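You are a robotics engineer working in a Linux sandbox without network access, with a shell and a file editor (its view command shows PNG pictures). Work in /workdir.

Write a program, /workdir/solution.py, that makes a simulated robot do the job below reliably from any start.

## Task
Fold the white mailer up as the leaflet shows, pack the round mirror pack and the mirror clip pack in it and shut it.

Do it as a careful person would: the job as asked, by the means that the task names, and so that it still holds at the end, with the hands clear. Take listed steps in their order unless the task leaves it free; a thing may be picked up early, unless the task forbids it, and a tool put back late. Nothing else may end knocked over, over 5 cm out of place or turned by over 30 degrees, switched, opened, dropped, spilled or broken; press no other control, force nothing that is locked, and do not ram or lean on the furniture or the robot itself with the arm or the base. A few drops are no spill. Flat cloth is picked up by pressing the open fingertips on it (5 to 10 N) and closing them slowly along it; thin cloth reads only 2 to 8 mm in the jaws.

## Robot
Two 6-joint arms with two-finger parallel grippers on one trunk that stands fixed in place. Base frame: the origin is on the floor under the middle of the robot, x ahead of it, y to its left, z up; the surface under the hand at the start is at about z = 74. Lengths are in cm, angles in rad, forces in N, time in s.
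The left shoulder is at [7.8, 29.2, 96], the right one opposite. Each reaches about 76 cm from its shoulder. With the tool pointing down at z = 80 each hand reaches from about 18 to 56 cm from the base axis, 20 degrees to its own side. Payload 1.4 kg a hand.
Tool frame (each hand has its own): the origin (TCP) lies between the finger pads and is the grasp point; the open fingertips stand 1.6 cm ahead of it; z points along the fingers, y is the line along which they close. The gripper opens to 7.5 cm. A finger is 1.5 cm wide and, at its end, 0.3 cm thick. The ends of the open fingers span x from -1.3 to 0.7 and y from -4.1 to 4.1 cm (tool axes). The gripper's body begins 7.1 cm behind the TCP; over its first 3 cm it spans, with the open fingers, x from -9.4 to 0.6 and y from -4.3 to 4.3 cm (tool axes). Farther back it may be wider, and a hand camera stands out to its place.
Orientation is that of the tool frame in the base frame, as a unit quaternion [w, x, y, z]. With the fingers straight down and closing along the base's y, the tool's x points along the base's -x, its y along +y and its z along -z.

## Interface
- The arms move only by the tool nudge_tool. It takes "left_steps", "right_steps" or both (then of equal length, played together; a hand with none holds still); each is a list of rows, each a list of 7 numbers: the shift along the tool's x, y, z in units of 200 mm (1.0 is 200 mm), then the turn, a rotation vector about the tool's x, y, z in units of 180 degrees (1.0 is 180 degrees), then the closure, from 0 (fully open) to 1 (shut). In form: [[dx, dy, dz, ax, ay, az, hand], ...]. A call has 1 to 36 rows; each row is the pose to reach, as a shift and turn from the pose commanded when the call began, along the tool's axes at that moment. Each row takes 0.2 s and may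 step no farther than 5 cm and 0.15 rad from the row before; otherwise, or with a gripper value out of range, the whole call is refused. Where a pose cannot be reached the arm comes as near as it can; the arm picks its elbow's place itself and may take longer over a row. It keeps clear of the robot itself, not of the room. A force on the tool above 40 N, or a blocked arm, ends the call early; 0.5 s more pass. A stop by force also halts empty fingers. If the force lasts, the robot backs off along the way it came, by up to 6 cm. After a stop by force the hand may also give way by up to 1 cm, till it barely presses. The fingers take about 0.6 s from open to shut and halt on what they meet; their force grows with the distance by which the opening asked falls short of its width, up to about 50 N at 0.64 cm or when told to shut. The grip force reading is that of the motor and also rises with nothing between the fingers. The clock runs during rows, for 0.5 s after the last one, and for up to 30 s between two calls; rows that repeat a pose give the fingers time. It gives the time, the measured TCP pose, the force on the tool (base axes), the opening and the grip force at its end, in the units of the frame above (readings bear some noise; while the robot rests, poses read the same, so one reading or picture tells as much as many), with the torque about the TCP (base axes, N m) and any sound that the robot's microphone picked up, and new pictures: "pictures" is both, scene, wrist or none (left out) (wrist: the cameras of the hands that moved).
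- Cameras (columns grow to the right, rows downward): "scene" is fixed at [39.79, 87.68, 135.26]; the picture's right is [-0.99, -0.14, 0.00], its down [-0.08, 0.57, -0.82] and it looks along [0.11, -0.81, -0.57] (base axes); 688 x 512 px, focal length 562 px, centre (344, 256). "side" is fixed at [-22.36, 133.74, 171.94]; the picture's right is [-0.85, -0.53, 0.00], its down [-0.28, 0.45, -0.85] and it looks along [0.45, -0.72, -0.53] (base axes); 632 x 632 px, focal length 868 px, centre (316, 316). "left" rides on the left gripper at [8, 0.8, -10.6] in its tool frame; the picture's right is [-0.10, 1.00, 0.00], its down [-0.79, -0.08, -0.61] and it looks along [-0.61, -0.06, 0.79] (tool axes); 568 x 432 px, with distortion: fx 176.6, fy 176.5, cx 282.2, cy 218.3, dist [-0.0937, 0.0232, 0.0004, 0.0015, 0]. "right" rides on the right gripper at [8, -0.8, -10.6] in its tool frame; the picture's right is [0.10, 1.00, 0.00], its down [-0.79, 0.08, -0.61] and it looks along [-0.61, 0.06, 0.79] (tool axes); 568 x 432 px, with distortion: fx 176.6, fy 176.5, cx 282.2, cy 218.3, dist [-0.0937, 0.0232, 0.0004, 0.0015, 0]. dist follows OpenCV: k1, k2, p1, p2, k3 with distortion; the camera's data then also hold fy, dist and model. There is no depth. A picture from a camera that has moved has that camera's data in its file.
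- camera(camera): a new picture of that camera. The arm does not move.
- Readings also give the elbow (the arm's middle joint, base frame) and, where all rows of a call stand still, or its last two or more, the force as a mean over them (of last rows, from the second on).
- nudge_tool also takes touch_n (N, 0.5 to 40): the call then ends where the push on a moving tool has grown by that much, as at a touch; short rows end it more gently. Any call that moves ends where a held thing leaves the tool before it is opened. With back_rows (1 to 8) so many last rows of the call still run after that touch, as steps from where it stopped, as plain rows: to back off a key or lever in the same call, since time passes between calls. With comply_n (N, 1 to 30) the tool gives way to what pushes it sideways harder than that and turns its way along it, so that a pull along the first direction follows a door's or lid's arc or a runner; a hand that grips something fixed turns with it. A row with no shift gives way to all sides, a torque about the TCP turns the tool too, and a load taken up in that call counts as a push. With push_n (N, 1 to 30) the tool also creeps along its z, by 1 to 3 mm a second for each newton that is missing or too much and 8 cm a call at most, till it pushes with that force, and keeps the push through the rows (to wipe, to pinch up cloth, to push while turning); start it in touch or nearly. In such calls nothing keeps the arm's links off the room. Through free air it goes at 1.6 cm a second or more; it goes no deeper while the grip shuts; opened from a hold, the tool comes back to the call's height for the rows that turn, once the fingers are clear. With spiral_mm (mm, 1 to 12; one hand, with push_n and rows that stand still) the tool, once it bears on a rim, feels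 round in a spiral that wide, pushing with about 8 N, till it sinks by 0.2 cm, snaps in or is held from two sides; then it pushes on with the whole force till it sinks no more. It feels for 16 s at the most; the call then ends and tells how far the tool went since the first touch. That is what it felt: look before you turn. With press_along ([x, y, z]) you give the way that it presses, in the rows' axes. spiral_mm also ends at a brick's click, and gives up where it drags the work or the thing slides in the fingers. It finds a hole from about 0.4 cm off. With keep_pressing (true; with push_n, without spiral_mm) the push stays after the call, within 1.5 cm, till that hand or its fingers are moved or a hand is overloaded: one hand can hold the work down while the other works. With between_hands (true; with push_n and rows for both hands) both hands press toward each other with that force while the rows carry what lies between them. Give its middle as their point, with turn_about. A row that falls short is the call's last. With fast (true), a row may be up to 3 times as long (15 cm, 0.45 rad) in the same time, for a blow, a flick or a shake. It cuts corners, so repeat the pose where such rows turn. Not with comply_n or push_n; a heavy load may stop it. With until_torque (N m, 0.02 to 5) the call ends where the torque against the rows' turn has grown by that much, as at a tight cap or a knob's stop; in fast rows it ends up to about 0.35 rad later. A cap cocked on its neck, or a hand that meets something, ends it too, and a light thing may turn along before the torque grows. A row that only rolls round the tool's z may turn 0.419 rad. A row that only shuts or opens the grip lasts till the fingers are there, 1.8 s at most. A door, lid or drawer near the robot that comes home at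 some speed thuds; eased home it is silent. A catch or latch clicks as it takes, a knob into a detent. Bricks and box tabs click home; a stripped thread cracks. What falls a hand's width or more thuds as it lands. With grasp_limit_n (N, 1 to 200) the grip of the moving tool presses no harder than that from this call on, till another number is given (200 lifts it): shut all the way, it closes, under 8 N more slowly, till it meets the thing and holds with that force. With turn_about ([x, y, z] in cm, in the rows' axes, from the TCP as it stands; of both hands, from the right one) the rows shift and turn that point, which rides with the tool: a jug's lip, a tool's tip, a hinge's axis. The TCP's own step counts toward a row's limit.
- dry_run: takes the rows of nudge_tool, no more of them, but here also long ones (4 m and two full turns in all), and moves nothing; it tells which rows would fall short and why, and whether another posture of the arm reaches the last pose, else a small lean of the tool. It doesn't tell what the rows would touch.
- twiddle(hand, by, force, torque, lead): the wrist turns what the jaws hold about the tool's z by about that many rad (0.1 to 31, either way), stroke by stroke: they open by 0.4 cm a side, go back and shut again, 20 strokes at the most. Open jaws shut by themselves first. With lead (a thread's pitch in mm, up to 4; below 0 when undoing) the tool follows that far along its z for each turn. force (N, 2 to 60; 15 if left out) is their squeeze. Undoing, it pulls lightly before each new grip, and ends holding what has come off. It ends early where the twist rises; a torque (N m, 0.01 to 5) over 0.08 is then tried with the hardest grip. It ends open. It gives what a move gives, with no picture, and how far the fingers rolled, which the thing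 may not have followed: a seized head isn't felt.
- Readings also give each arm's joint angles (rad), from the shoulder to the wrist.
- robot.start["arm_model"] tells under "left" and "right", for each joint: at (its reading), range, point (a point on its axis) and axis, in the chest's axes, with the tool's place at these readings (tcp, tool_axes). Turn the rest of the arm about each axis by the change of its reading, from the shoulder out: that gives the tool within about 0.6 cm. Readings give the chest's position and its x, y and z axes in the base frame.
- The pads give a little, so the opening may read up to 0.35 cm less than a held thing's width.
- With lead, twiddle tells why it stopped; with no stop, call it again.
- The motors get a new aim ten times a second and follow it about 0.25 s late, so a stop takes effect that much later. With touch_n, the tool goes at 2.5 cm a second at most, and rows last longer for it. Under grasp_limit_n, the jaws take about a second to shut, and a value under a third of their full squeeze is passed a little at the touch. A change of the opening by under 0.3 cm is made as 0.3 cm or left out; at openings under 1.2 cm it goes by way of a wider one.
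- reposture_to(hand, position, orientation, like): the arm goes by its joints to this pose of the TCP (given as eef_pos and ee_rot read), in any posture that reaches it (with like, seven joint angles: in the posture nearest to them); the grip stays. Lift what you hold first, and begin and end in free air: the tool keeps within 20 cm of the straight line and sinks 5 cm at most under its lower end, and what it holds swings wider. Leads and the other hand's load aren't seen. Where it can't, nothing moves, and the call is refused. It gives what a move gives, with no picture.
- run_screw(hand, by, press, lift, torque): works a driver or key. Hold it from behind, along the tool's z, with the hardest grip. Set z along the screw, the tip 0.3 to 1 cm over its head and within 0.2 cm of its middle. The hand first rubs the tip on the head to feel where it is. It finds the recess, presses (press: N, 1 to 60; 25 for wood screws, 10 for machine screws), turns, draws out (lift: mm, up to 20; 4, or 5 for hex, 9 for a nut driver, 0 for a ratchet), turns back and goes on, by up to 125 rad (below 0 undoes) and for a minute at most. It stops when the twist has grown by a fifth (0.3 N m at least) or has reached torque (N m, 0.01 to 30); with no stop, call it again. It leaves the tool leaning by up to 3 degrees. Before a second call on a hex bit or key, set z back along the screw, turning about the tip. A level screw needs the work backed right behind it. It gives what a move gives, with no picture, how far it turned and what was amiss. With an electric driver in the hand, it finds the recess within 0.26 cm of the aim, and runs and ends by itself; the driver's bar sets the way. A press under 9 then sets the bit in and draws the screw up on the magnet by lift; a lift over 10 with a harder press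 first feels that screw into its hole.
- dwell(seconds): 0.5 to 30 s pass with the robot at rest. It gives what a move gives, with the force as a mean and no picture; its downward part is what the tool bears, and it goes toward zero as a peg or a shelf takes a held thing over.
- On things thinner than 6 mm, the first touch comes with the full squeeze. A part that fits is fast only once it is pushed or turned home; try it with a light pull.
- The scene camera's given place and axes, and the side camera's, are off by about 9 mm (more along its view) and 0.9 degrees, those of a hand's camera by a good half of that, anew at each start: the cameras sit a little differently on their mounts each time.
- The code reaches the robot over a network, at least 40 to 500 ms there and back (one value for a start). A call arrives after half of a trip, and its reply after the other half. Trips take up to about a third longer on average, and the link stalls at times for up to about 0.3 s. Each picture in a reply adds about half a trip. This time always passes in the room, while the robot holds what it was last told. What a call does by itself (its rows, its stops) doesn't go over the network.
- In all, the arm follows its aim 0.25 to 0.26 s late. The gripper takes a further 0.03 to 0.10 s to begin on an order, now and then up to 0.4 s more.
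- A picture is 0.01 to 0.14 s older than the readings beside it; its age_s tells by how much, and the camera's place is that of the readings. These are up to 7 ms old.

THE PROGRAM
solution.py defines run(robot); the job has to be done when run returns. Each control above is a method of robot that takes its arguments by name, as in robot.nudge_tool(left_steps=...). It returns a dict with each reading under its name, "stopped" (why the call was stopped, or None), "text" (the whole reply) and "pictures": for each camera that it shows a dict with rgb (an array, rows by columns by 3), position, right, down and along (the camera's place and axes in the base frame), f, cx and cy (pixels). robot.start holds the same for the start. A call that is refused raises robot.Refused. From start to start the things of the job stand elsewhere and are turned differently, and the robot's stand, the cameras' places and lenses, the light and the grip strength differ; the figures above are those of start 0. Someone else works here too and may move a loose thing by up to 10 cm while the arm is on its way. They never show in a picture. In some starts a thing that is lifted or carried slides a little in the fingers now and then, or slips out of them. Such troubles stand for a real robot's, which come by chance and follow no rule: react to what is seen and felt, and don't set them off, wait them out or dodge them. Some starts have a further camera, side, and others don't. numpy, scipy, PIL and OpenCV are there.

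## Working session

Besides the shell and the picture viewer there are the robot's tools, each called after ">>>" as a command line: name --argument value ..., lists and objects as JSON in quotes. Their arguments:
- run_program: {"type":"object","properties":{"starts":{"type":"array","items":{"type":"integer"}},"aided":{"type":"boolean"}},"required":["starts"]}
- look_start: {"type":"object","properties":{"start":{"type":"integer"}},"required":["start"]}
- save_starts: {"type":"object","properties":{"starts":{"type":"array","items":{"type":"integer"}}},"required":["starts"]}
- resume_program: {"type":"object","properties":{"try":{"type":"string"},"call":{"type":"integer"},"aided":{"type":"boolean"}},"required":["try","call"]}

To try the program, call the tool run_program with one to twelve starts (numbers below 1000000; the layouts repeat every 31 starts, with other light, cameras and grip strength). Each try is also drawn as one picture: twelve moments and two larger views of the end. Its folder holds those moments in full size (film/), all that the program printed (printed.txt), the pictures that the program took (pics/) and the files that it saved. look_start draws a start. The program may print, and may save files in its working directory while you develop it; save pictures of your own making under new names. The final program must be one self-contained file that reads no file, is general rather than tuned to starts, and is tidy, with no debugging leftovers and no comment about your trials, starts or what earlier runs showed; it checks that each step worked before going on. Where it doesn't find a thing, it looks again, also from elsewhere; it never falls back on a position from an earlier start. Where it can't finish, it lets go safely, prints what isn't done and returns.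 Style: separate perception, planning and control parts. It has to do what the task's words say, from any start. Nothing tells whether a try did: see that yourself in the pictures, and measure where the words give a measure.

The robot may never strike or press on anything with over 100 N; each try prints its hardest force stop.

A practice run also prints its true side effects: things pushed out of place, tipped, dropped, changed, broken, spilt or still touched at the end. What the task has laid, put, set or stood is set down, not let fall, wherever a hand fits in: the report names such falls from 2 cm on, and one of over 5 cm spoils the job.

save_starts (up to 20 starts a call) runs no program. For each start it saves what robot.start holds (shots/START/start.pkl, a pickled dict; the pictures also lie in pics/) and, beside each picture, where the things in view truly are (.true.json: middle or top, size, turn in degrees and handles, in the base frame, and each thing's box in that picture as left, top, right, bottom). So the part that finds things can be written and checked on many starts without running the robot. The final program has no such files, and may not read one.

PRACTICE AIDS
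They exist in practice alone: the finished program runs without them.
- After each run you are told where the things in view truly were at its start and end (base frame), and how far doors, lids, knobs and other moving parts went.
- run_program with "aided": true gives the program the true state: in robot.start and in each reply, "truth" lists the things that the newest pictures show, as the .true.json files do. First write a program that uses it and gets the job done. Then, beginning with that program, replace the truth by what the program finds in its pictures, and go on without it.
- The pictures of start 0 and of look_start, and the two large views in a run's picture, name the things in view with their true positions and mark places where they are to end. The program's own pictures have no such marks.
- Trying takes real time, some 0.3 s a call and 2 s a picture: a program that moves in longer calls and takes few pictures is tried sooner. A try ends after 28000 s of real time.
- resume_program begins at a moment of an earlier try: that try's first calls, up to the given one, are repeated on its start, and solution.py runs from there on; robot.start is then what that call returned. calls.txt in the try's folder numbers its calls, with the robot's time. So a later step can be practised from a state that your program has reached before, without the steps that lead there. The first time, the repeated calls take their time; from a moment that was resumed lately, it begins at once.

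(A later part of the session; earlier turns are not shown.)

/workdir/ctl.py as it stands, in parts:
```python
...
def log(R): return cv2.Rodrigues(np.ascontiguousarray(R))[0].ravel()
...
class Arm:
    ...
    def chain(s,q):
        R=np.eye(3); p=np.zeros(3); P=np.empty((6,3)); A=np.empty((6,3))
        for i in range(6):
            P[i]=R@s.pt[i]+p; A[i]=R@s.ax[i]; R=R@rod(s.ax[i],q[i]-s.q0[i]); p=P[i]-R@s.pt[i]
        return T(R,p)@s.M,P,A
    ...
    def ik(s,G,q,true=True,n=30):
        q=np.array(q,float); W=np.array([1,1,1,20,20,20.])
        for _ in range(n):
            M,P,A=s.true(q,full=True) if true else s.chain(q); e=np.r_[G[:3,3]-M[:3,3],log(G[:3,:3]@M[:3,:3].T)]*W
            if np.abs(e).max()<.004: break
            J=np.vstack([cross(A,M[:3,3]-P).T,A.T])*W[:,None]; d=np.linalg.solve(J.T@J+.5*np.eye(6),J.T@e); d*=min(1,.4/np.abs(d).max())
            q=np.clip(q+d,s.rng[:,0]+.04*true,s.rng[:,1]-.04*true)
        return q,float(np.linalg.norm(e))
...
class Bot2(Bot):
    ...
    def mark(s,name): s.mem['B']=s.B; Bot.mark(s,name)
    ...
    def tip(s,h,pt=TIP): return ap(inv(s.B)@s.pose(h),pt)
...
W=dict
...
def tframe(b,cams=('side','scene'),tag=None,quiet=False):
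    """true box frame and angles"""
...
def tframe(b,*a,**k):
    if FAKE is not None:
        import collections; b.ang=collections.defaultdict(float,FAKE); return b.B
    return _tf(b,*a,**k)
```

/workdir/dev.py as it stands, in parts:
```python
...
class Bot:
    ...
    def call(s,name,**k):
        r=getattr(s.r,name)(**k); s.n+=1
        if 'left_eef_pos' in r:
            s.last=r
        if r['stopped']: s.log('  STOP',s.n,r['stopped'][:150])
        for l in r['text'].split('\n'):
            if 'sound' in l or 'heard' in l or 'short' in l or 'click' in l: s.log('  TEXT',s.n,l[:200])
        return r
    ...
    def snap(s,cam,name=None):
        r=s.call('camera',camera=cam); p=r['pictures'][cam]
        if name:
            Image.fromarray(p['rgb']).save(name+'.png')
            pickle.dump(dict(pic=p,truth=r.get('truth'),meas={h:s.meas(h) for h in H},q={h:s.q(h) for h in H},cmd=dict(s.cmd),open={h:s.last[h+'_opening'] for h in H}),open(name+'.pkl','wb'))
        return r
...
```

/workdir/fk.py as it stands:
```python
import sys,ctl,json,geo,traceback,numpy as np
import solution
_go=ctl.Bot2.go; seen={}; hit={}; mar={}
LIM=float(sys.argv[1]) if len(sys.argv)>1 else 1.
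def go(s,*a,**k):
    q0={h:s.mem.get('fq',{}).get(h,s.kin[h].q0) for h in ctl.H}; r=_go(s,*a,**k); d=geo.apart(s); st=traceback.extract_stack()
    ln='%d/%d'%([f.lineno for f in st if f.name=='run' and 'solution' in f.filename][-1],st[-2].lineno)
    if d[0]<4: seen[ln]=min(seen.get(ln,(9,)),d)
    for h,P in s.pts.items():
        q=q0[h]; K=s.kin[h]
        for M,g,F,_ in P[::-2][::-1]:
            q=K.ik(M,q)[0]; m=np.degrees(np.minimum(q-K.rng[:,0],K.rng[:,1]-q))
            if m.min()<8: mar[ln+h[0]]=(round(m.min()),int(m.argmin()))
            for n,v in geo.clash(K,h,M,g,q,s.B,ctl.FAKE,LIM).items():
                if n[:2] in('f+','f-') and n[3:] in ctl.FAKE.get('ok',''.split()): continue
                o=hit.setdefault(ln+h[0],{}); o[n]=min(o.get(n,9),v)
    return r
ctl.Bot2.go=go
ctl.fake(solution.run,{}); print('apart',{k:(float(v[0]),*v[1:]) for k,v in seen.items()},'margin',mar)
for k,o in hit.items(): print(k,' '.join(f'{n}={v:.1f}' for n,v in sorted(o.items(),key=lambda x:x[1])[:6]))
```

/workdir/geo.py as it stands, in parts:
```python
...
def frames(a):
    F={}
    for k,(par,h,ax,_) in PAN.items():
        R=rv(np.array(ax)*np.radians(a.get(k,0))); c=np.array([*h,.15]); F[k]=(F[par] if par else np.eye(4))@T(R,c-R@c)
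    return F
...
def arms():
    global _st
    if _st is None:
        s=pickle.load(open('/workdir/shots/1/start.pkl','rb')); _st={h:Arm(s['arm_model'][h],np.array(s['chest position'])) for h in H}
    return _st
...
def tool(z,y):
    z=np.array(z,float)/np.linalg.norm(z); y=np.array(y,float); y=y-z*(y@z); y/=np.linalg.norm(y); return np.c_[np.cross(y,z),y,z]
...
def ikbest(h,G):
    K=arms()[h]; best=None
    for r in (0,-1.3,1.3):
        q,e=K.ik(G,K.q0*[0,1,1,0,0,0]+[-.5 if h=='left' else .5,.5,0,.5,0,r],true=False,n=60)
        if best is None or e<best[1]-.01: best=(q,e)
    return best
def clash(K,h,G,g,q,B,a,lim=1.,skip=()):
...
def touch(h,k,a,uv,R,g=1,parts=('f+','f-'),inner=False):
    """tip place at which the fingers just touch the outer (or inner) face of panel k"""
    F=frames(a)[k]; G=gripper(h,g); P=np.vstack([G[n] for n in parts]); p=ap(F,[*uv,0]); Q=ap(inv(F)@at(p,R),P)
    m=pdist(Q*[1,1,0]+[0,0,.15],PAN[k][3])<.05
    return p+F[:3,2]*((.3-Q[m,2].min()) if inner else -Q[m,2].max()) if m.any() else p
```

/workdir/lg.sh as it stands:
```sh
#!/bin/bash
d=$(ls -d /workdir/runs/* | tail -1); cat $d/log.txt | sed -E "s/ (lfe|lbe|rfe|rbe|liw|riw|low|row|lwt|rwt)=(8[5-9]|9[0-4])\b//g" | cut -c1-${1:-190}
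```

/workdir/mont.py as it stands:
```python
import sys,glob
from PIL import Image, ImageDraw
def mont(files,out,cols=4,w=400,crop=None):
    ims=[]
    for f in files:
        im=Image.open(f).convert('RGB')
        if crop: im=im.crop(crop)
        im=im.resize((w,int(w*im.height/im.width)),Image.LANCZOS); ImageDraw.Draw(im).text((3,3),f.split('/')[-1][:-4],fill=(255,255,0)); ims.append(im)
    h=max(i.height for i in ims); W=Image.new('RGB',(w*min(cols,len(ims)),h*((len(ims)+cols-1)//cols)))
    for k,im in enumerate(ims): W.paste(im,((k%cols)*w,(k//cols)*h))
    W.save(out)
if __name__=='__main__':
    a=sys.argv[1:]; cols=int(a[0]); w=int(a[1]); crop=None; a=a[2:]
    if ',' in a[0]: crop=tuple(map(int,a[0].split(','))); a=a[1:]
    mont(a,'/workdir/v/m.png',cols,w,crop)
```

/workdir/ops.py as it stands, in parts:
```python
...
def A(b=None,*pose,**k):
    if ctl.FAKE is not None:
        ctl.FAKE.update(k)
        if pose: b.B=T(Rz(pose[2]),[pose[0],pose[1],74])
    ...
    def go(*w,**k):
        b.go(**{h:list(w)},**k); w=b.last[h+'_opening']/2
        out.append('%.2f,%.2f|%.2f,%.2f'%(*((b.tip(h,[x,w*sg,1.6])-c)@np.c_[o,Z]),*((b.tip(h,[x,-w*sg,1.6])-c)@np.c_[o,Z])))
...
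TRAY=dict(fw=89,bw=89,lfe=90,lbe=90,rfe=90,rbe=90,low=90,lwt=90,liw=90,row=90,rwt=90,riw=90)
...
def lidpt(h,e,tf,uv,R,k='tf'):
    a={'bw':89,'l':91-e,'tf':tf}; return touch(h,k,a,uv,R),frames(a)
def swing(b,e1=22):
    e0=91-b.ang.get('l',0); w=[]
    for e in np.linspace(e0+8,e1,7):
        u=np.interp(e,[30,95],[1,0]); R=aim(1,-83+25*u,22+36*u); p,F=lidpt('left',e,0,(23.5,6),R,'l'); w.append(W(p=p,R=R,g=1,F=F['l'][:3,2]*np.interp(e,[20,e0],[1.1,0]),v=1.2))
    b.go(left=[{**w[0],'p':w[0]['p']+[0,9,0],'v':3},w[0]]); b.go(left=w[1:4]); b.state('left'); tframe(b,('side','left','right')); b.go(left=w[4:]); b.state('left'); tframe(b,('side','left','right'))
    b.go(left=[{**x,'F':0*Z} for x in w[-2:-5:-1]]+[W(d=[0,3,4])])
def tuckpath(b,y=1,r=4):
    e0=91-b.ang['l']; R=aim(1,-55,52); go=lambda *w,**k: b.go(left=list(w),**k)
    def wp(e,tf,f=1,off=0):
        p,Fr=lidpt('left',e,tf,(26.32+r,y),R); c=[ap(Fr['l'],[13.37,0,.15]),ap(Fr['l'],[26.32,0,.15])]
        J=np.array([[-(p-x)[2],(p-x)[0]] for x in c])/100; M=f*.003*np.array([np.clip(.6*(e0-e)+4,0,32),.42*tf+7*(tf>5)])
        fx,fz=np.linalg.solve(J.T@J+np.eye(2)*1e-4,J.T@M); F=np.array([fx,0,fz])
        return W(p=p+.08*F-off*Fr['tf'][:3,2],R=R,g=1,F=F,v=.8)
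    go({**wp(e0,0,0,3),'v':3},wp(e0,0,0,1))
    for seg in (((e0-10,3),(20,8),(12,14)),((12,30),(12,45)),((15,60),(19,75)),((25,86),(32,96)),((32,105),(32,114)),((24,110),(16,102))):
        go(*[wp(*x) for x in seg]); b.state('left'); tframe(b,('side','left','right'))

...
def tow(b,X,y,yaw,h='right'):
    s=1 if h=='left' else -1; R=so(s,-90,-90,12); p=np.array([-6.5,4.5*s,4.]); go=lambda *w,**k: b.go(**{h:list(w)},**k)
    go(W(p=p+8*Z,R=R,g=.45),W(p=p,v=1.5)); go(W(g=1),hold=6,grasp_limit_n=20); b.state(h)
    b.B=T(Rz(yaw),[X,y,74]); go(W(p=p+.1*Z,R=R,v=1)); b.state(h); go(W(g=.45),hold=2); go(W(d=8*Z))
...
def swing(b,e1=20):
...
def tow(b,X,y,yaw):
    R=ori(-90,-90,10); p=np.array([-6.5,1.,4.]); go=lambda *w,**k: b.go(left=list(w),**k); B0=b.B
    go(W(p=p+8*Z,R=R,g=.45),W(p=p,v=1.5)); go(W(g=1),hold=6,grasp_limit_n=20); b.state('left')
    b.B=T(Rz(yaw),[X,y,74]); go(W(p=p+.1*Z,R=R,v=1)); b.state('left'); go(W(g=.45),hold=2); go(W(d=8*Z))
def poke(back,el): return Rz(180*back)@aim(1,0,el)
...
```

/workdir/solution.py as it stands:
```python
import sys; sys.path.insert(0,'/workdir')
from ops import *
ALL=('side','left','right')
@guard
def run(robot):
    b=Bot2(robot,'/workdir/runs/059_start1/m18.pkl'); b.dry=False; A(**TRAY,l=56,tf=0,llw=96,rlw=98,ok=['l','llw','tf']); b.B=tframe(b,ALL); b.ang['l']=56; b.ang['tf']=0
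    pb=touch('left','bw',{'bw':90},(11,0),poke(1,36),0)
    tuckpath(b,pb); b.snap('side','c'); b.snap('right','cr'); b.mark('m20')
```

```bash
cd /workdir && ./lg.sh | sed -E 's/ (bw|fw)=9[01]//g; s/ (llw|rlw)=9[67]//g; s/np.float64//'
```

```text
T 598 [37.   0.2] 87.4 l=56
3 15 0 [ 0.88  0.   -4.16] [ 0.14 -0.    0.26] [-0.05  0.15 -0.22] -> 3 9
3 30 0 [ 2.56  0.   -3.95] [-0.26 -0.    0.06] [-0.53  0.42  0.02] -> 3 23
5 42 2 [ 5.81  0.   -2.11] [-3.85  0.   -1.98] [-1.58  0.76  0.65] -> 3 9
8 55 2 [ 1.6   0.   -5.66] [-2.04  0.   -2.01] [-0.3   0.41  0.01] -> 3 9
12 68 2 [-2.24  0.   -9.29] [-0.98  0.   -1.71] [ 0.12  0.28 -0.16] -> 3 9
18 82 2 [ -3.52   0.   -13.1 ] [-0.04  0.   -0.89] [ 0.15  0.28 -0.18] -> 3 9
25 93 2 [ -1.06   0.   -13.95] [0.71 0.   0.16] [ 0.18  0.28 -0.21] -> 3 9
33 100 2 [  2.65   0.   -11.82] [ 0.38 -0.    1.67] [-0.66  0.56  0.06] -> 3 9
33 110 2 [ 4.95  0.   -8.15] [ 0.03 -0.    1.35] [-0.82  0.54  0.16] -> 3 8
33 118 2 [ 7.71  0.   -4.57] [-2.93 -0.   -0.27] [-1.85  0.79  0.69] -> 13 7
27 114 2 [ 4.  0. -5.] [-1.98 -0.    0.2 ] [-1.26  0.61  0.33] -> 3 7
20 108 2 [ 0.2   0.   -6.42] [-1.29 -0.   -1.03] [ 0.05  0.34 -0.32] -> 3 7
MARK m20 call 658
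MARK end call 658
```

```bash
cd /workdir && sed -i "s/a={'bw':89,'l':91-e,'tf':tf}/a={'bw':91,'l':89-e,'tf':tf}/; s/e0=91-b.ang\['l'\]/e0=89-b.ang['l']/g" ops.py && cat >> ops.py <<'E'
def tuckpath(b,pb,y=0,r=5.2,dbg=True):
    e0=89-b.ang['l']; t0=b.ang.get('tf',0); add=0
    def wp(e,tf,f=1):
        R=Ry(-np.interp(tf-e,[-45,0,70],[0,10,50]))@Rz(-90)@Ry(-8)@DOWN; p,Fr=lidpt('right',e,tf,(26.32+np.interp(tf,[0,60],[r,r-.4]),y),R); N=Fr['tf'][:3,2]
        F=Ry(-np.interp(tf,[10,40,70,110],[0,12,12,3]))@N*f*(np.interp(tf,[0,3,15,120],[1,1,4.5,9.5])+add); return W(p=p+.05*F,R=R,g=1,F=F,v=.8),N
    b.go(right=[W(p=[-16,0,18],R=poke(0,70),g=1),{**wp(e0+12,t0,0)[0],'v':3}]); b.go(right=[wp(e,t0+1)[0] for e in np.linspace(e0,3,6)])
    for e,tf in ((1,15),(1,32),(2,45),(3.5,58),(6,70),(9,79),(15,86),(24,95),(33,103),(33,111),(33,118),(27,114),(20,108)):
        for k in range(3):
            x,N=wp(e,tf); Fx=np.array([max(x['F'][0]-.5,0),0,0]); b.go(right=x,left=W(p=pb-.03*Fx,F=-Fx))
            err=(x['p']-b.tip('right')+(b.tip('left')-pb+.03*Fx)*[1,0,0])*[1,0,1]; add=np.clip(add+np.clip(3*err@N,-1.2,1.2),-3,5)
            if abs(err@N)<.25: break
        tframe(b,('side','right'),quiet=True); b.log(e,tf,k,x['F'],err,b.tip('left')-pb,'->',round(89-b.ang['l']),round(b.ang['tf']))
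        if abs(err@N)>1.5 or np.linalg.norm(err)>2.5: break
E
python3 fk.py
```

```text
fake ok
apart {} margin {}
8/305r body:tf=0.0
8/308l f-:bw=0.0 f+:bw=0.0
8/308r f-:fw=0.0 f+:fw=0.1 body:tf=0.2
```

>>> resume_program --try "059_start1" --call 595 --aided true

```text
start 1: the program ran to its end; ended at 995 s after 55 calls; force stops 0; side effects: mailer back is still touched; mailer lid is still touched; picture: runs/061_start1/film.png
truly, at the start (base frame, cm): white mailer middle [41.9, 0.4, 74.1], turned -102.0 degrees; round mirror pack middle [47.3, 37.3, 75.0], turned 138.0 degrees; white mailer inside top [42.3, 0.3, 74.3], turned -102.0 degrees; mirror clip pack middle [47.7, -33.3, 75.0], turned -54.0 degrees; white mailer right front ear middle [29.4, -10.8, 74.1], turned to -0.0 degrees (shut 90.0, open 0.0); white mailer left front ear middle [35.0, 15.6, 74.1], turned to -0.0 degrees (shut 90.0, open 0.0); white mailer right outer wall middle [38.9, -13.5, 74.1], turned to 0.0 degrees (shut 90.0, open 0.0); white mailer right wall top middle [38.1, -17.1, 74.1], turned to 0.0 degrees (shut 90.0, open 0.0); white mailer left wall top middle [45.6, 17.9, 74.1], turned to 0.0 degrees (shut 90.0, open 0.0); white mailer left outer wall middle [44.8, 14.3, 74.1], turned to 0.0 degrees (shut 90.0, open 0.0); white mailer right inner wall middle [37.4, -20.7, 74.1], turned to 0.0 degrees (shut 90.0, open 0.0); white mailer left inner wall middle [46.3, 21.4, 74.1], turned to 0.0 degrees (shut 90.0, open 0.0); white mailer front wall middle [32.1, 2.4, 74.1], turned to 0.0 degrees (shut 90.0, open 0.0); white mailer right back ear middle [48.7, -14.9, 74.1], turned to 0.0 degrees (shut 90.0, open 0.0); white mailer left back ear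 middle [54.3, 11.5, 74.1], turned to 0.0 degrees (shut 90.0, open 0.0); white mailer back wall middle [51.7, -1.7, 74.1], turned to -0.0 degrees (shut 90.0, open 0.0)
truly, at the end (base frame, cm): white mailer middle [37.5, 0.6, 74.1], turned -3.0 degrees; white mailer back wall middle [37.8, 7.3, 77.5], turned to 89.1 degrees (shut 90.0, open 0.0); white mailer tuck flap middle [37.0, -8.3, 80.0], turned to 27.2 degrees (shut 90.0, open 0.0); white mailer front wall middle [37.2, -6.0, 77.5], turned to 90.7 degrees (shut 90.0, open 0.0); white mailer lid middle [37.5, 0.9, 81.1], turned to 89.1 degrees (shut 90.0, open 0.0); white mailer left back ear middle [27.2, 4.8, 77.4], turned to 89.6 degrees (shut 90.0, open 0.0); white mailer left front ear middle [26.8, -2.5, 77.3], turned to 89.6 degrees (shut 90.0, open 0.0); white mailer left lid wing middle [28.1, 1.1, 78.6], turned to 96.9 degrees (shut 90.0, open 0.0); white mailer left wall top middle [27.0, 1.1, 80.9], turned to 89.8 degrees (shut 90.0, open 0.0); white mailer left inner wall middle [27.3, 1.1, 77.6], turned to 89.6 degrees (shut 90.0, open 0.0); white mailer right wall top middle [48.0, 0.1, 80.9], turned to 85.4 degrees (shut 90.0, open 0.0); white mailer left outer wall middle [26.6, 1.1, 77.5], turned to 89.6 degrees (shut 90.0, open 0.0); white mailer right outer wall middle [48.3, 0.1, 77.5], turned to 89.6 degrees (shut 90.0, open 0.0)
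truly, parts that move: white mailer right front ear turns from 90 (shut) to 0 (open) degrees: -0 at the start, -0 to -0 on the way, -0 at the end; white mailer left front ear turns from 90 (shut) to 0 (open) degrees: -0 at the start, -0 to 89.6 on the way, 89.6 at the end; white mailer right outer wall turns from 90 (shut) to 0 (open) degrees: 0 at the start, 0 to 89.6 on the way, 89.6 at the end; white mailer right wall top turns from 90 (shut) to 0 (open) degrees: 0 at the start, 0 to 85.5 on the way, 85.4 at the end; white mailer left wall top turns from 90 (shut) to 0 (open) degrees: 0 at the start, 0 to 90.1 on the way, 89.8 at the end; white mailer left outer wall turns from 90 (shut) to 0 (open) degrees: 0 at the start, 0 to 89.6 on the way, 89.6 at the end; white mailer right inner wall turns from 90 (shut) to 0 (open) degrees: 0 at the start, 0 to 94 on the way, 94 at the end; white mailer left inner wall turns from 90 (shut) to 0 (open) degrees: 0 at the start, 0 to 89.6 on the way, 89.6 at the end
```

```bash
cd /workdir && ./lg.sh | sed -E 's/ (bw|fw)=9[01]//g; s/ (llw|rlw)=9[67]//g; s/np.float64//'
```

```text
T 598 [37.   0.2] 87.4 l=56
1 15 0 [ 1.24  0.   -4.33] [ 0.12 -0.    0.1 ] [-0.08  0.18 -0.22] -> 1 14
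1 32 1 [ 2.67  0.   -3.21] [-0.14 -0.    0.14] [-0.35  0.31  0.04] -> 2 32
2 45 0 [ 3.46  0.   -2.42] [-0.13 -0.    0.09] [-0.35  0.24  0.04] -> 2 38
3.5 58 0 [ 4.02  0.   -1.75] [ 0.14 -0.    0.25] [-0.24  0.18  0.03] -> 2 47
6 70 0 [ 4.72  0.   -1.18] [ 0.43 -0.    0.5 ] [-0.18  0.12  0.04] -> 2 52
9 79 0 [ 5.7   0.   -1.01] [ 0.49 -0.    0.85] [-0.25  0.17  0.05] -> 3 56
15 86 0 [ 6.52  0.   -1.22] [ 0.08 -0.    0.5 ] [-0.29  0.19  0.05] -> 2 50
24 95 2 [ 5.18  0.   -1.16] [-1.3   0.   -0.33] [-0.75  0.52  0.2 ] -> 4 27
33 103 2 [ 5.49  0.   -1.51] [-0.87 -0.   -0.41] [-0.7   0.49  0.15] -> 12 27
33 111 2 [ 6.    0.   -0.95] [-0.38  0.   -0.44] [-0.43  0.28 -0.16] -> 10 27
33 118 0 [ 6.4   0.   -0.22] [ 0.05  0.   -0.67] [-0.15  0.17 -0.4 ] -> 8 27
27 114 0 [ 6.54  0.   -0.  ] [-0.16  0.   -0.76] [-0.08  0.22 -0.53] -> 5 27
20 108 2 [5.93 0.   0.15] [-0.53  0.   -0.86] [-0.1   0.2  -0.53] -> 0 27
MARK m20 call 650
MARK end call 650
```

```bash
cd /workdir
cat >> ops.py <<'E'
def statics(e,tf,p,Ml,Mt):
    Fr=frames({'bw':91,'l':89-e,'tf':tf}); c=[ap(Fr['l'],[13.37,0,.15]),ap(Fr['l'],[26.32,0,.15])]
    J=np.array([[-(p-x)[2],(p-x)[0]] for x in c])/100; fx,fz=np.linalg.solve(J.T@J+np.eye(2)*1e-6,J.T@[Ml,Mt]); return np.array([fx,0,fz])
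def squeeze(b,w,pb,**k):
    Fs=[np.array([max(x['F'][0]-.5,0),0,0]) for x in w]; b.go(right=w,left=[W(p=pb-.05*F,F=-F) for F in Fs],**k)
    tframe(b,('side','right'),quiet=True); b.log(w[-1]['F'],w[-1]['p']-b.tip('right',w[-1].get('pt',TIP)),b.tip('left')-pb,'->',round(89-b.ang['l']),round(b.ang['tf']))
def tuckedge(b,pb,top=140,h=1.8):
    e0=89-b.ang['l']; t0=b.ang.get('tf',0)
    def wp(e,tf,f=1):
        R=Ry(-np.interp(tf-e,[-35,0,30,60,100],[-30,-22,2,15,40]))@Rz(-90)@Ry(-8)@DOWN; Fr=frames({'bw':91,'l':89-e,'tf':tf}); p=ap(Fr['tf'],[32.5,0,0]); Mt=np.interp(tf,[0,3,15,120],[.04,.04,.2,.42])
        F=Fr['tf'][:3,2] if tf<5 else Mt/.058*Ry(-25)@Fr['tf'][:3,2] if e<3 else statics(e,tf,p,.005*(e0-e),Mt)
        return W(pt=[-.3,np.sign(R[0,1])*(.3+.264*h),1.6-h],p=p+.08*f*F,R=R,g=1,F=f*F,v=1)
    b.go(right=[W(p=[-16,0,20],R=poke(0,80),g=1),{**wp(e0+12,t0,0),'v':3}]); squeeze(b,[wp(e,t0+1) for e in np.linspace(e0,3,6)],pb)
    for seg in (((1,15),(1,30)),((8,45),),((17,62),),((28,80),),((40,98),),((46,114),),((46,128),(46,top))): b.log(seg[-1]); squeeze(b,[wp(*x) for x in seg],pb)
    b.call('dwell',seconds=20); b.snap('side','t')
    squeeze(b,[wp(46,120,.5),wp(44,100,.15),wp(42,80,0),wp(42,60,0)],pb); b.go(right=W(d=[-3,0,1]))
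E
cat > solution.py <<'E'
import sys; sys.path.insert(0,'/workdir')
from ops import *
ALL=('side','left','right')
@guard
def run(robot):
    b=Bot2(robot,'/workdir/runs/059_start1/m18.pkl'); b.dry=False; A(**TRAY,l=56,tf=0,llw=96,rlw=98,ok=['l','llw','tf']); b.B=tframe(b,ALL); b.ang['l']=56; b.ang['tf']=0
    pb=touch('left','bw',{'bw':90},(11,0),poke(1,36),0)
    tuckedge(b,pb); b.B=tframe(b,ALL); b.snap('side','c'); b.snap('right','cr'); b.mark('m20')
E
python3 fk.py
```

```text
UNREACHABLE right [-9.78 -0.21 19.46] [0.74 0.66 1.11 1.5  2.01 0.55] 0.8762527079926862
[(10, 'run'), (8, 'run'), (325, 'tuckedge'), (6, 'go'), (86, 'go')]
apart {} margin {}
```

```bash
cd /workdir && sed -i "s/\[-30,-22,2,15,40\]))@Rz(-90)@Ry(-8)@DOWN/[-27,-22,2,15,40]))@Rz(-90)@Ry(-np.interp(tf-e,[-35,30],[32,15]))@DOWN/" ops.py && python3 fk.py
```

```text
fake ok
apart {} margin {}
8/317l f+:bw=0.0 f-:bw=0.0
8/317r body:tf=0.0 wrist:tf=0.0 cam:tf=0.0 f+:fw=0.9
```

>>> resume_program --try "059_start1" --call 595 --aided true

```text
start 1: the program ran to its end; ended at 1006 s after 39 calls; force stops 0; side effects: mailer front is still touched; picture: runs/062_start1/film.png
truly, at the start (base frame, cm): white mailer middle [41.9, 0.4, 74.1], turned -102.0 degrees; round mirror pack middle [47.3, 37.3, 75.0], turned 138.0 degrees; white mailer inside top [42.3, 0.3, 74.3], turned -102.0 degrees; mirror clip pack middle [47.7, -33.3, 75.0], turned -54.0 degrees; white mailer right front ear middle [29.4, -10.8, 74.1], turned to -0.0 degrees (shut 90.0, open 0.0); white mailer left front ear middle [35.0, 15.6, 74.1], turned to -0.0 degrees (shut 90.0, open 0.0); white mailer right outer wall middle [38.9, -13.5, 74.1], turned to 0.0 degrees (shut 90.0, open 0.0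); white mailer right wall top middle [38.1, -17.1, 74.1], turned to 0.0 degrees (shut 90.0, open 0.0); white mailer left wall top middle [45.6, 17.9, 74.1], turned to 0.0 degrees (shut 90.0, open 0.0); white mailer left outer wall middle [44.8, 14.3, 74.1], turned to 0.0 degrees (shut 90.0, open 0.0); white mailer right inner wall middle [37.4, -20.7, 74.1], turned to 0.0 degrees (shut 90.0, open 0.0); white mailer left inner wall middle [46.3, 21.4, 74.1], turned to 0.0 degrees (shut 90.0, open 0.0); white mailer front wall middle [32.1, 2.4, 74.1], turned to 0.0 degrees (shut 90.0, open 0.0); white mailer right back ear middle [48.7, -14.9, 74.1], turned to 0.0 degrees (shut 90.0, open 0.0); white mailer left back ear middle [54.3, 11.5, 74.1], turned to 0.0 degrees (shut 90.0, open 0.0); white mailer back wall middle [51.7, -1.7, 74.1], turned to -0.0 degrees (shut 90.0, open 0.0)
truly, at the end (base frame, cm): white mailer middle [37.6, -10.5, 78.9], turned 4.0 degrees; round mirror pack middle [33.1, -7.5, 77.1], turned -176.0 degrees; mirror clip pack middle [41.3, -6.5, 76.6], turned -176.0 degrees; white mailer front wall middle [37.7, -12.7, 86.1], turned to 89.5 degrees (shut 90.0, open 0.0); white mailer tuck flap middle [37.2, -4.5, 93.2], turned to 51.4 degrees (shut 90.0, open 0.0); white mailer left front ear middle [27.1, -11.4, 83.8], turned to 89.6 degrees (shut 90.0, open 0.0); white mailer lid middle [37.0, -1.5, 85.1], turned to 52.0 degrees (shut 90.0, open 0.0); white mailer left lid wing middle [27.8, -4.7, 85.0], turned to 97.0 degrees (shut 90.0, open 0.0); white mailer left inner wall middle [27.3, -8.7, 81.3], turned to 89.9 degrees (shut 90.0, open 0.0); white mailer left wall top middle [26.7, -6.4, 83.5], turned to 89.5 degrees (shut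 90.0, open 0.0); white mailer left outer wall middle [26.6, -8.8, 81.2], turned to 89.6 degrees (shut 90.0, open 0.0); white mailer back wall middle [37.1, -3.5, 76.4], turned to 89.2 degrees (shut 90.0, open 0.0); white mailer right lid wing middle [46.5, -3.4, 85.0], turned to 95.9 degrees (shut 90.0, open 0.0); white mailer right inner wall middle [47.5, -7.3, 81.3], turned to 94.1 degrees (shut 90.0, open 0.0); white mailer right wall top middle [47.7, -4.9, 83.5], turned to 85.3 degrees (shut 90.0, open 0.0); white mailer right outer wall middle [48.2, -7.4, 81.2], turned to 89.6 degrees (shut 90.0, open 0.0)
truly, parts that move: white mailer right front ear turns from 90 (shut) to 0 (open) degrees: -0 at the start, -0 to -0 on the way, -0 at the end; white mailer left front ear turns from 90 (shut) to 0 (open) degrees: -0 at the start, -0 to 89.6 on the way, 89.6 at the end; white mailer right outer wall turns from 90 (shut) to 0 (open) degrees: 0 at the start, 0 to 89.6 on the way, 89.6 at the end; white mailer right wall top turns from 90 (shut) to 0 (open) degrees: 0 at the start, 0 to 85.5 on the way, 85.3 at the end; white mailer left wall top turns from 90 (shut) to 0 (open) degrees: 0 at the start, 0 to 90.1 on the way, 89.5 at the end; white mailer left outer wall turns from 90 (shut) to 0 (open) degrees: 0 at the start, 0 to 89.6 on the way, 89.6 at the end; white mailer right inner wall turns from 90 (shut) to 0 (open) degrees: 0 at the start, 0 to 94.1 on the way, 94.1 at the end; white mailer left inner wall turns from 90 (shut) to 0 (open) degrees: 0 at the start, 0 to 89.9 on the way, 89.9 at the end
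```

```bash
cd /workdir && ./lg.sh | sed -E 's/ (bw|fw)=9[01]//g; s/ (llw|rlw)=9[67]//g; s/np.float64//'
```

```text
T 598 [37.   0.2] 87.4 l=56
[-0.03  0.   -1.  ] [ 0.49 -0.48  0.09] [-0.    0.12 -0.21] -> 7 1
(1, 30)
[ 3.23  0.   -2.35] [ 0.32 -0.91  0.25] [-0.14  0.16 -0.2 ] -> 1 15
(8, 45)
[7.35 0.   0.04] [ 0.99 -0.51  0.2 ] [-0.22  0.17 -0.2 ] -> 1 8
(17, 62)
[ 6.7   0.   -0.29] [ 1.27 -0.55  0.32] [ 0.25  0.63 -0.45] -> 1 7
(28, 80)
[ 6.45  0.   -0.71] [ 1.5  -0.28  0.3 ] [ 0.8   0.41 -0.92] -> -1 7
(40, 98)
[ 6.41  0.   -1.26] [ 2.63 -0.09  0.31] [ 1.16  0.4  -1.1 ] -> 4 7
(46, 114)
[ 6.53  0.   -1.51] [ 4.18 -0.08  0.93] [ 1.38  0.36 -1.17] -> 3 7
(46, 140)
[ 6.88  0.   -1.73] [ 2.43 -0.19  2.01] [ 1.56  0.46 -1.44] -> 27 88
[ 0.  0. -0.] [-1.04  0.16 -0.23] [ 0.96  0.77 -1.17] -> 28 79
T 632 [ 37.6 -10.5] 93.9 tilt 47 78.9 bw=89 l=52 tf=51
MARK m20 call 634
MARK end call 634
```

```bash
cd /workdir && python3 mont.py 3 520 runs/062_start1/t.png runs/062_start1/c.png runs/062_start1/cr.png
```

```text
(no output)
```

View /workdir/v/m.png

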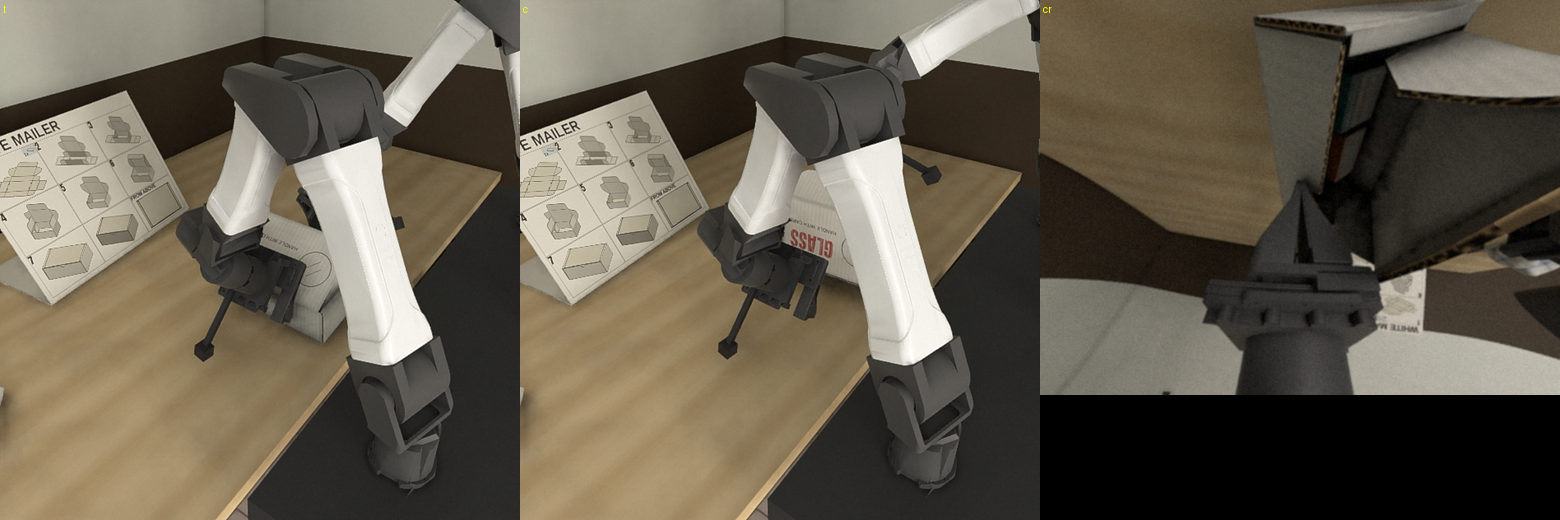

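```bash
cd /workdir
cat > t2.py <<'E'
from ops import *
def tuckclamp(e,tf,ps,y=4.5,r=3.4,out=0):
    F=frames({'bw':91,'l':89-e,'tf':tf})['tf']; p=np.radians(ps); R=F[:3,:3]@tool([-np.sin(p),-np.cos(p),0],[0,0,-1])
    return dict(p=ap(F,[26.32+r,y,.15])-out*R[:,2],R=R)
def path(h,seq,X,y,yaw,OK=('tf',)):
    K=arms()[h]; B=T(Rz(yaw),[X,y,74]); q=None; mm=99; cl={}; ex=0
    for i,(w,a) in enumerate(seq):
        G=B@at(w['p'],w['R'],w.get('pt',TIP)); q,e=ikbest(h,G) if q is None else K.ik(G,q,true=False,n=60)
        if e>.1: return f'NO{i}'
        m=np.degrees(np.minimum(q-K.rng[:,0],K.rng[:,1]-q)); _,J,_=K.chain(q); ex=max(ex,np.linalg.norm(J[3]-J[1]))
        if m.min()<mm: mm=m.min(); j=(m.argmin(),i)
        for k,v in clash(K,h,G,w.get('g',1),q,B,a,1.).items():
            if not(k[0]=='f' and k[3:] in OK): cl[k]=min(cl.get(k,9),v)
    return f'{mm:.0f}@{j[0]}/{j[1]} e{ex:.0f}'+''.join(f' {k}={v:.1f}' for k,v in cl.items())
if __name__=='__main__':
  print(tuckclamp(100,0,45)['R'].round(2))
  for ps in (30,45,60):
    for X,y,yaw in ((36,0,0),(36,-5,0),(36,0,20),(36,-5,20),(36,-5,40),(40,0,20),(40,-5,40),(40,0,40)):
      seq=[(tuckclamp(e,tf,ps,y=np.interp(ps,[30,60],[3,5.5])),dict(TRAY,l=89-e,tf=tf,llw=97,rlw=97)) for e,tf in ((105,0),(100,25),(100,50),(104,75),(108,100),(110,120),(112,138))]
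      print(ps,X,y,yaw,path('left',seq,X,y,yaw))
E
python3 t2.py
```

```text
[[-0.12  0.98 -0.12]
 [ 0.71  0.   -0.71]
 [-0.7  -0.17 -0.7 ]]
30 36 0 0 NO5
30 36 -5 0 NO5
30 36 0 20 NO5
30 36 -5 20 NO5
30 36 -5 40 NO5
30 40 0 20 NO5
30 40 -5 40 NO5
30 40 0 40 NO5
45 36 0 0 NO5
45 36 -5 0 NO0
45 36 0 20 NO5
45 36 -5 20 NO5
45 36 -5 40 NO5
45 40 0 20 NO5
45 40 -5 40 NO5
45 40 0 40 NO5
60 36 0 0 NO0
60 36 -5 0 NO0
60 36 0 20 NO5
60 36 -5 20 NO5
60 36 -5 40 NO5
60 40 0 20 NO5
60 40 -5 40 NO5
60 40 0 40 NO5
```

```bash
cd /workdir && cat > t3.py <<'E'
from t2 import *
for ps in (15,30,45):
  for X,y,yaw in ((36,0,0),(36,0,20),(40,0,20),(36,0,40),(40,-5,40),(36,5,20),(40,5,40)):
    o=[]
    for ee in (112,125,138):
      seq=[(tuckclamp(e,tf,ps,y=np.interp(ps,[30,60],[3,5.5])),dict(TRAY,l=89-e,tf=tf,llw=97,rlw=97)) for e,tf in ((105,0),(100,25),(100,50),(104,75),(ee*.3+104*.7,100),(ee*.7+104*.3,120),(ee,138))]
      o.append(path('left',seq,X,y,yaw))
    print(ps,X,y,yaw,o)
K=arms()['left']; B=T(Rz(20),[36,0,74]); q=None
for e,tf in ((105,0),(100,25),(100,50),(104,75),(108,100),(110,120),(112,138)):
    w=tuckclamp(e,tf,45); G=B@at(w['p'],w['R']); q,er=ikbest('left',G) if q is None else K.ik(G,q,true=False,n=60); print(np.degrees(q).round(),round(er,1))
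print(np.degrees(K.rng).round().T)
E
python3 t3.py
```

```text
15 36 0 0 ['NO5', 'NO5', '0@3/6 e41 f-:llw=0.0 f+:llw=0.0 body:llw=0.9']
15 36 0 20 ['NO4', 'NO4', 'NO5']
15 40 0 20 ['NO5', 'NO5', 'NO6']
15 36 0 40 ['NO4', 'NO4', 'NO4']
15 40 -5 40 ['NO5', 'NO5', 'NO5']
15 36 5 20 ['NO4', 'NO4', 'NO5']
15 40 5 40 ['NO4', 'NO4', 'NO5']
30 36 0 0 ['NO5', 'NO5', 'NO6']
30 36 0 20 ['NO4', 'NO5', 'NO5']
30 40 0 20 ['NO5', 'NO5', 'NO6']
30 36 0 40 ['NO5', 'NO5', 'NO5']
30 40 -5 40 ['NO5', 'NO5', 'NO6']
30 36 5 20 ['NO4', 'NO5', 'NO5']
30 40 5 40 ['NO4', 'NO5', 'NO5']
45 36 0 0 ['NO5', 'NO5', 'NO6']
45 36 0 20 ['NO5', 'NO5', 'NO6']
45 40 0 20 ['NO5', 'NO5', 'NO6']
45 36 0 40 ['NO5', 'NO5', 'NO6']
45 40 -5 40 ['NO5', 'NO6', 'NO6']
45 36 5 20 ['NO4', 'NO5', 'NO5']
45 40 5 40 ['NO5', 'NO5', 'NO6']
[ 16.  24.  83.  52.  47. -39.] 0.0
[ 28.   1. 114.  22.  70. -40.] 0.0
[ 39.  -8. 134.  -4.  92. -49.] 0.0
[ 46.  -3. 149. -35. 106. -63.] 0.0
[ 48.  20. 157. -81. 113. -82.] 0.0
[  47.   46.  164.  -88.  112. -100.] 19.9
[131. 110. 175. -88. 178.  -3.] 27.9
[[-148.  -88.    2.  -88.    2. -118.]
 [ 173.  118.  175.   88.  178.  118.]]
```

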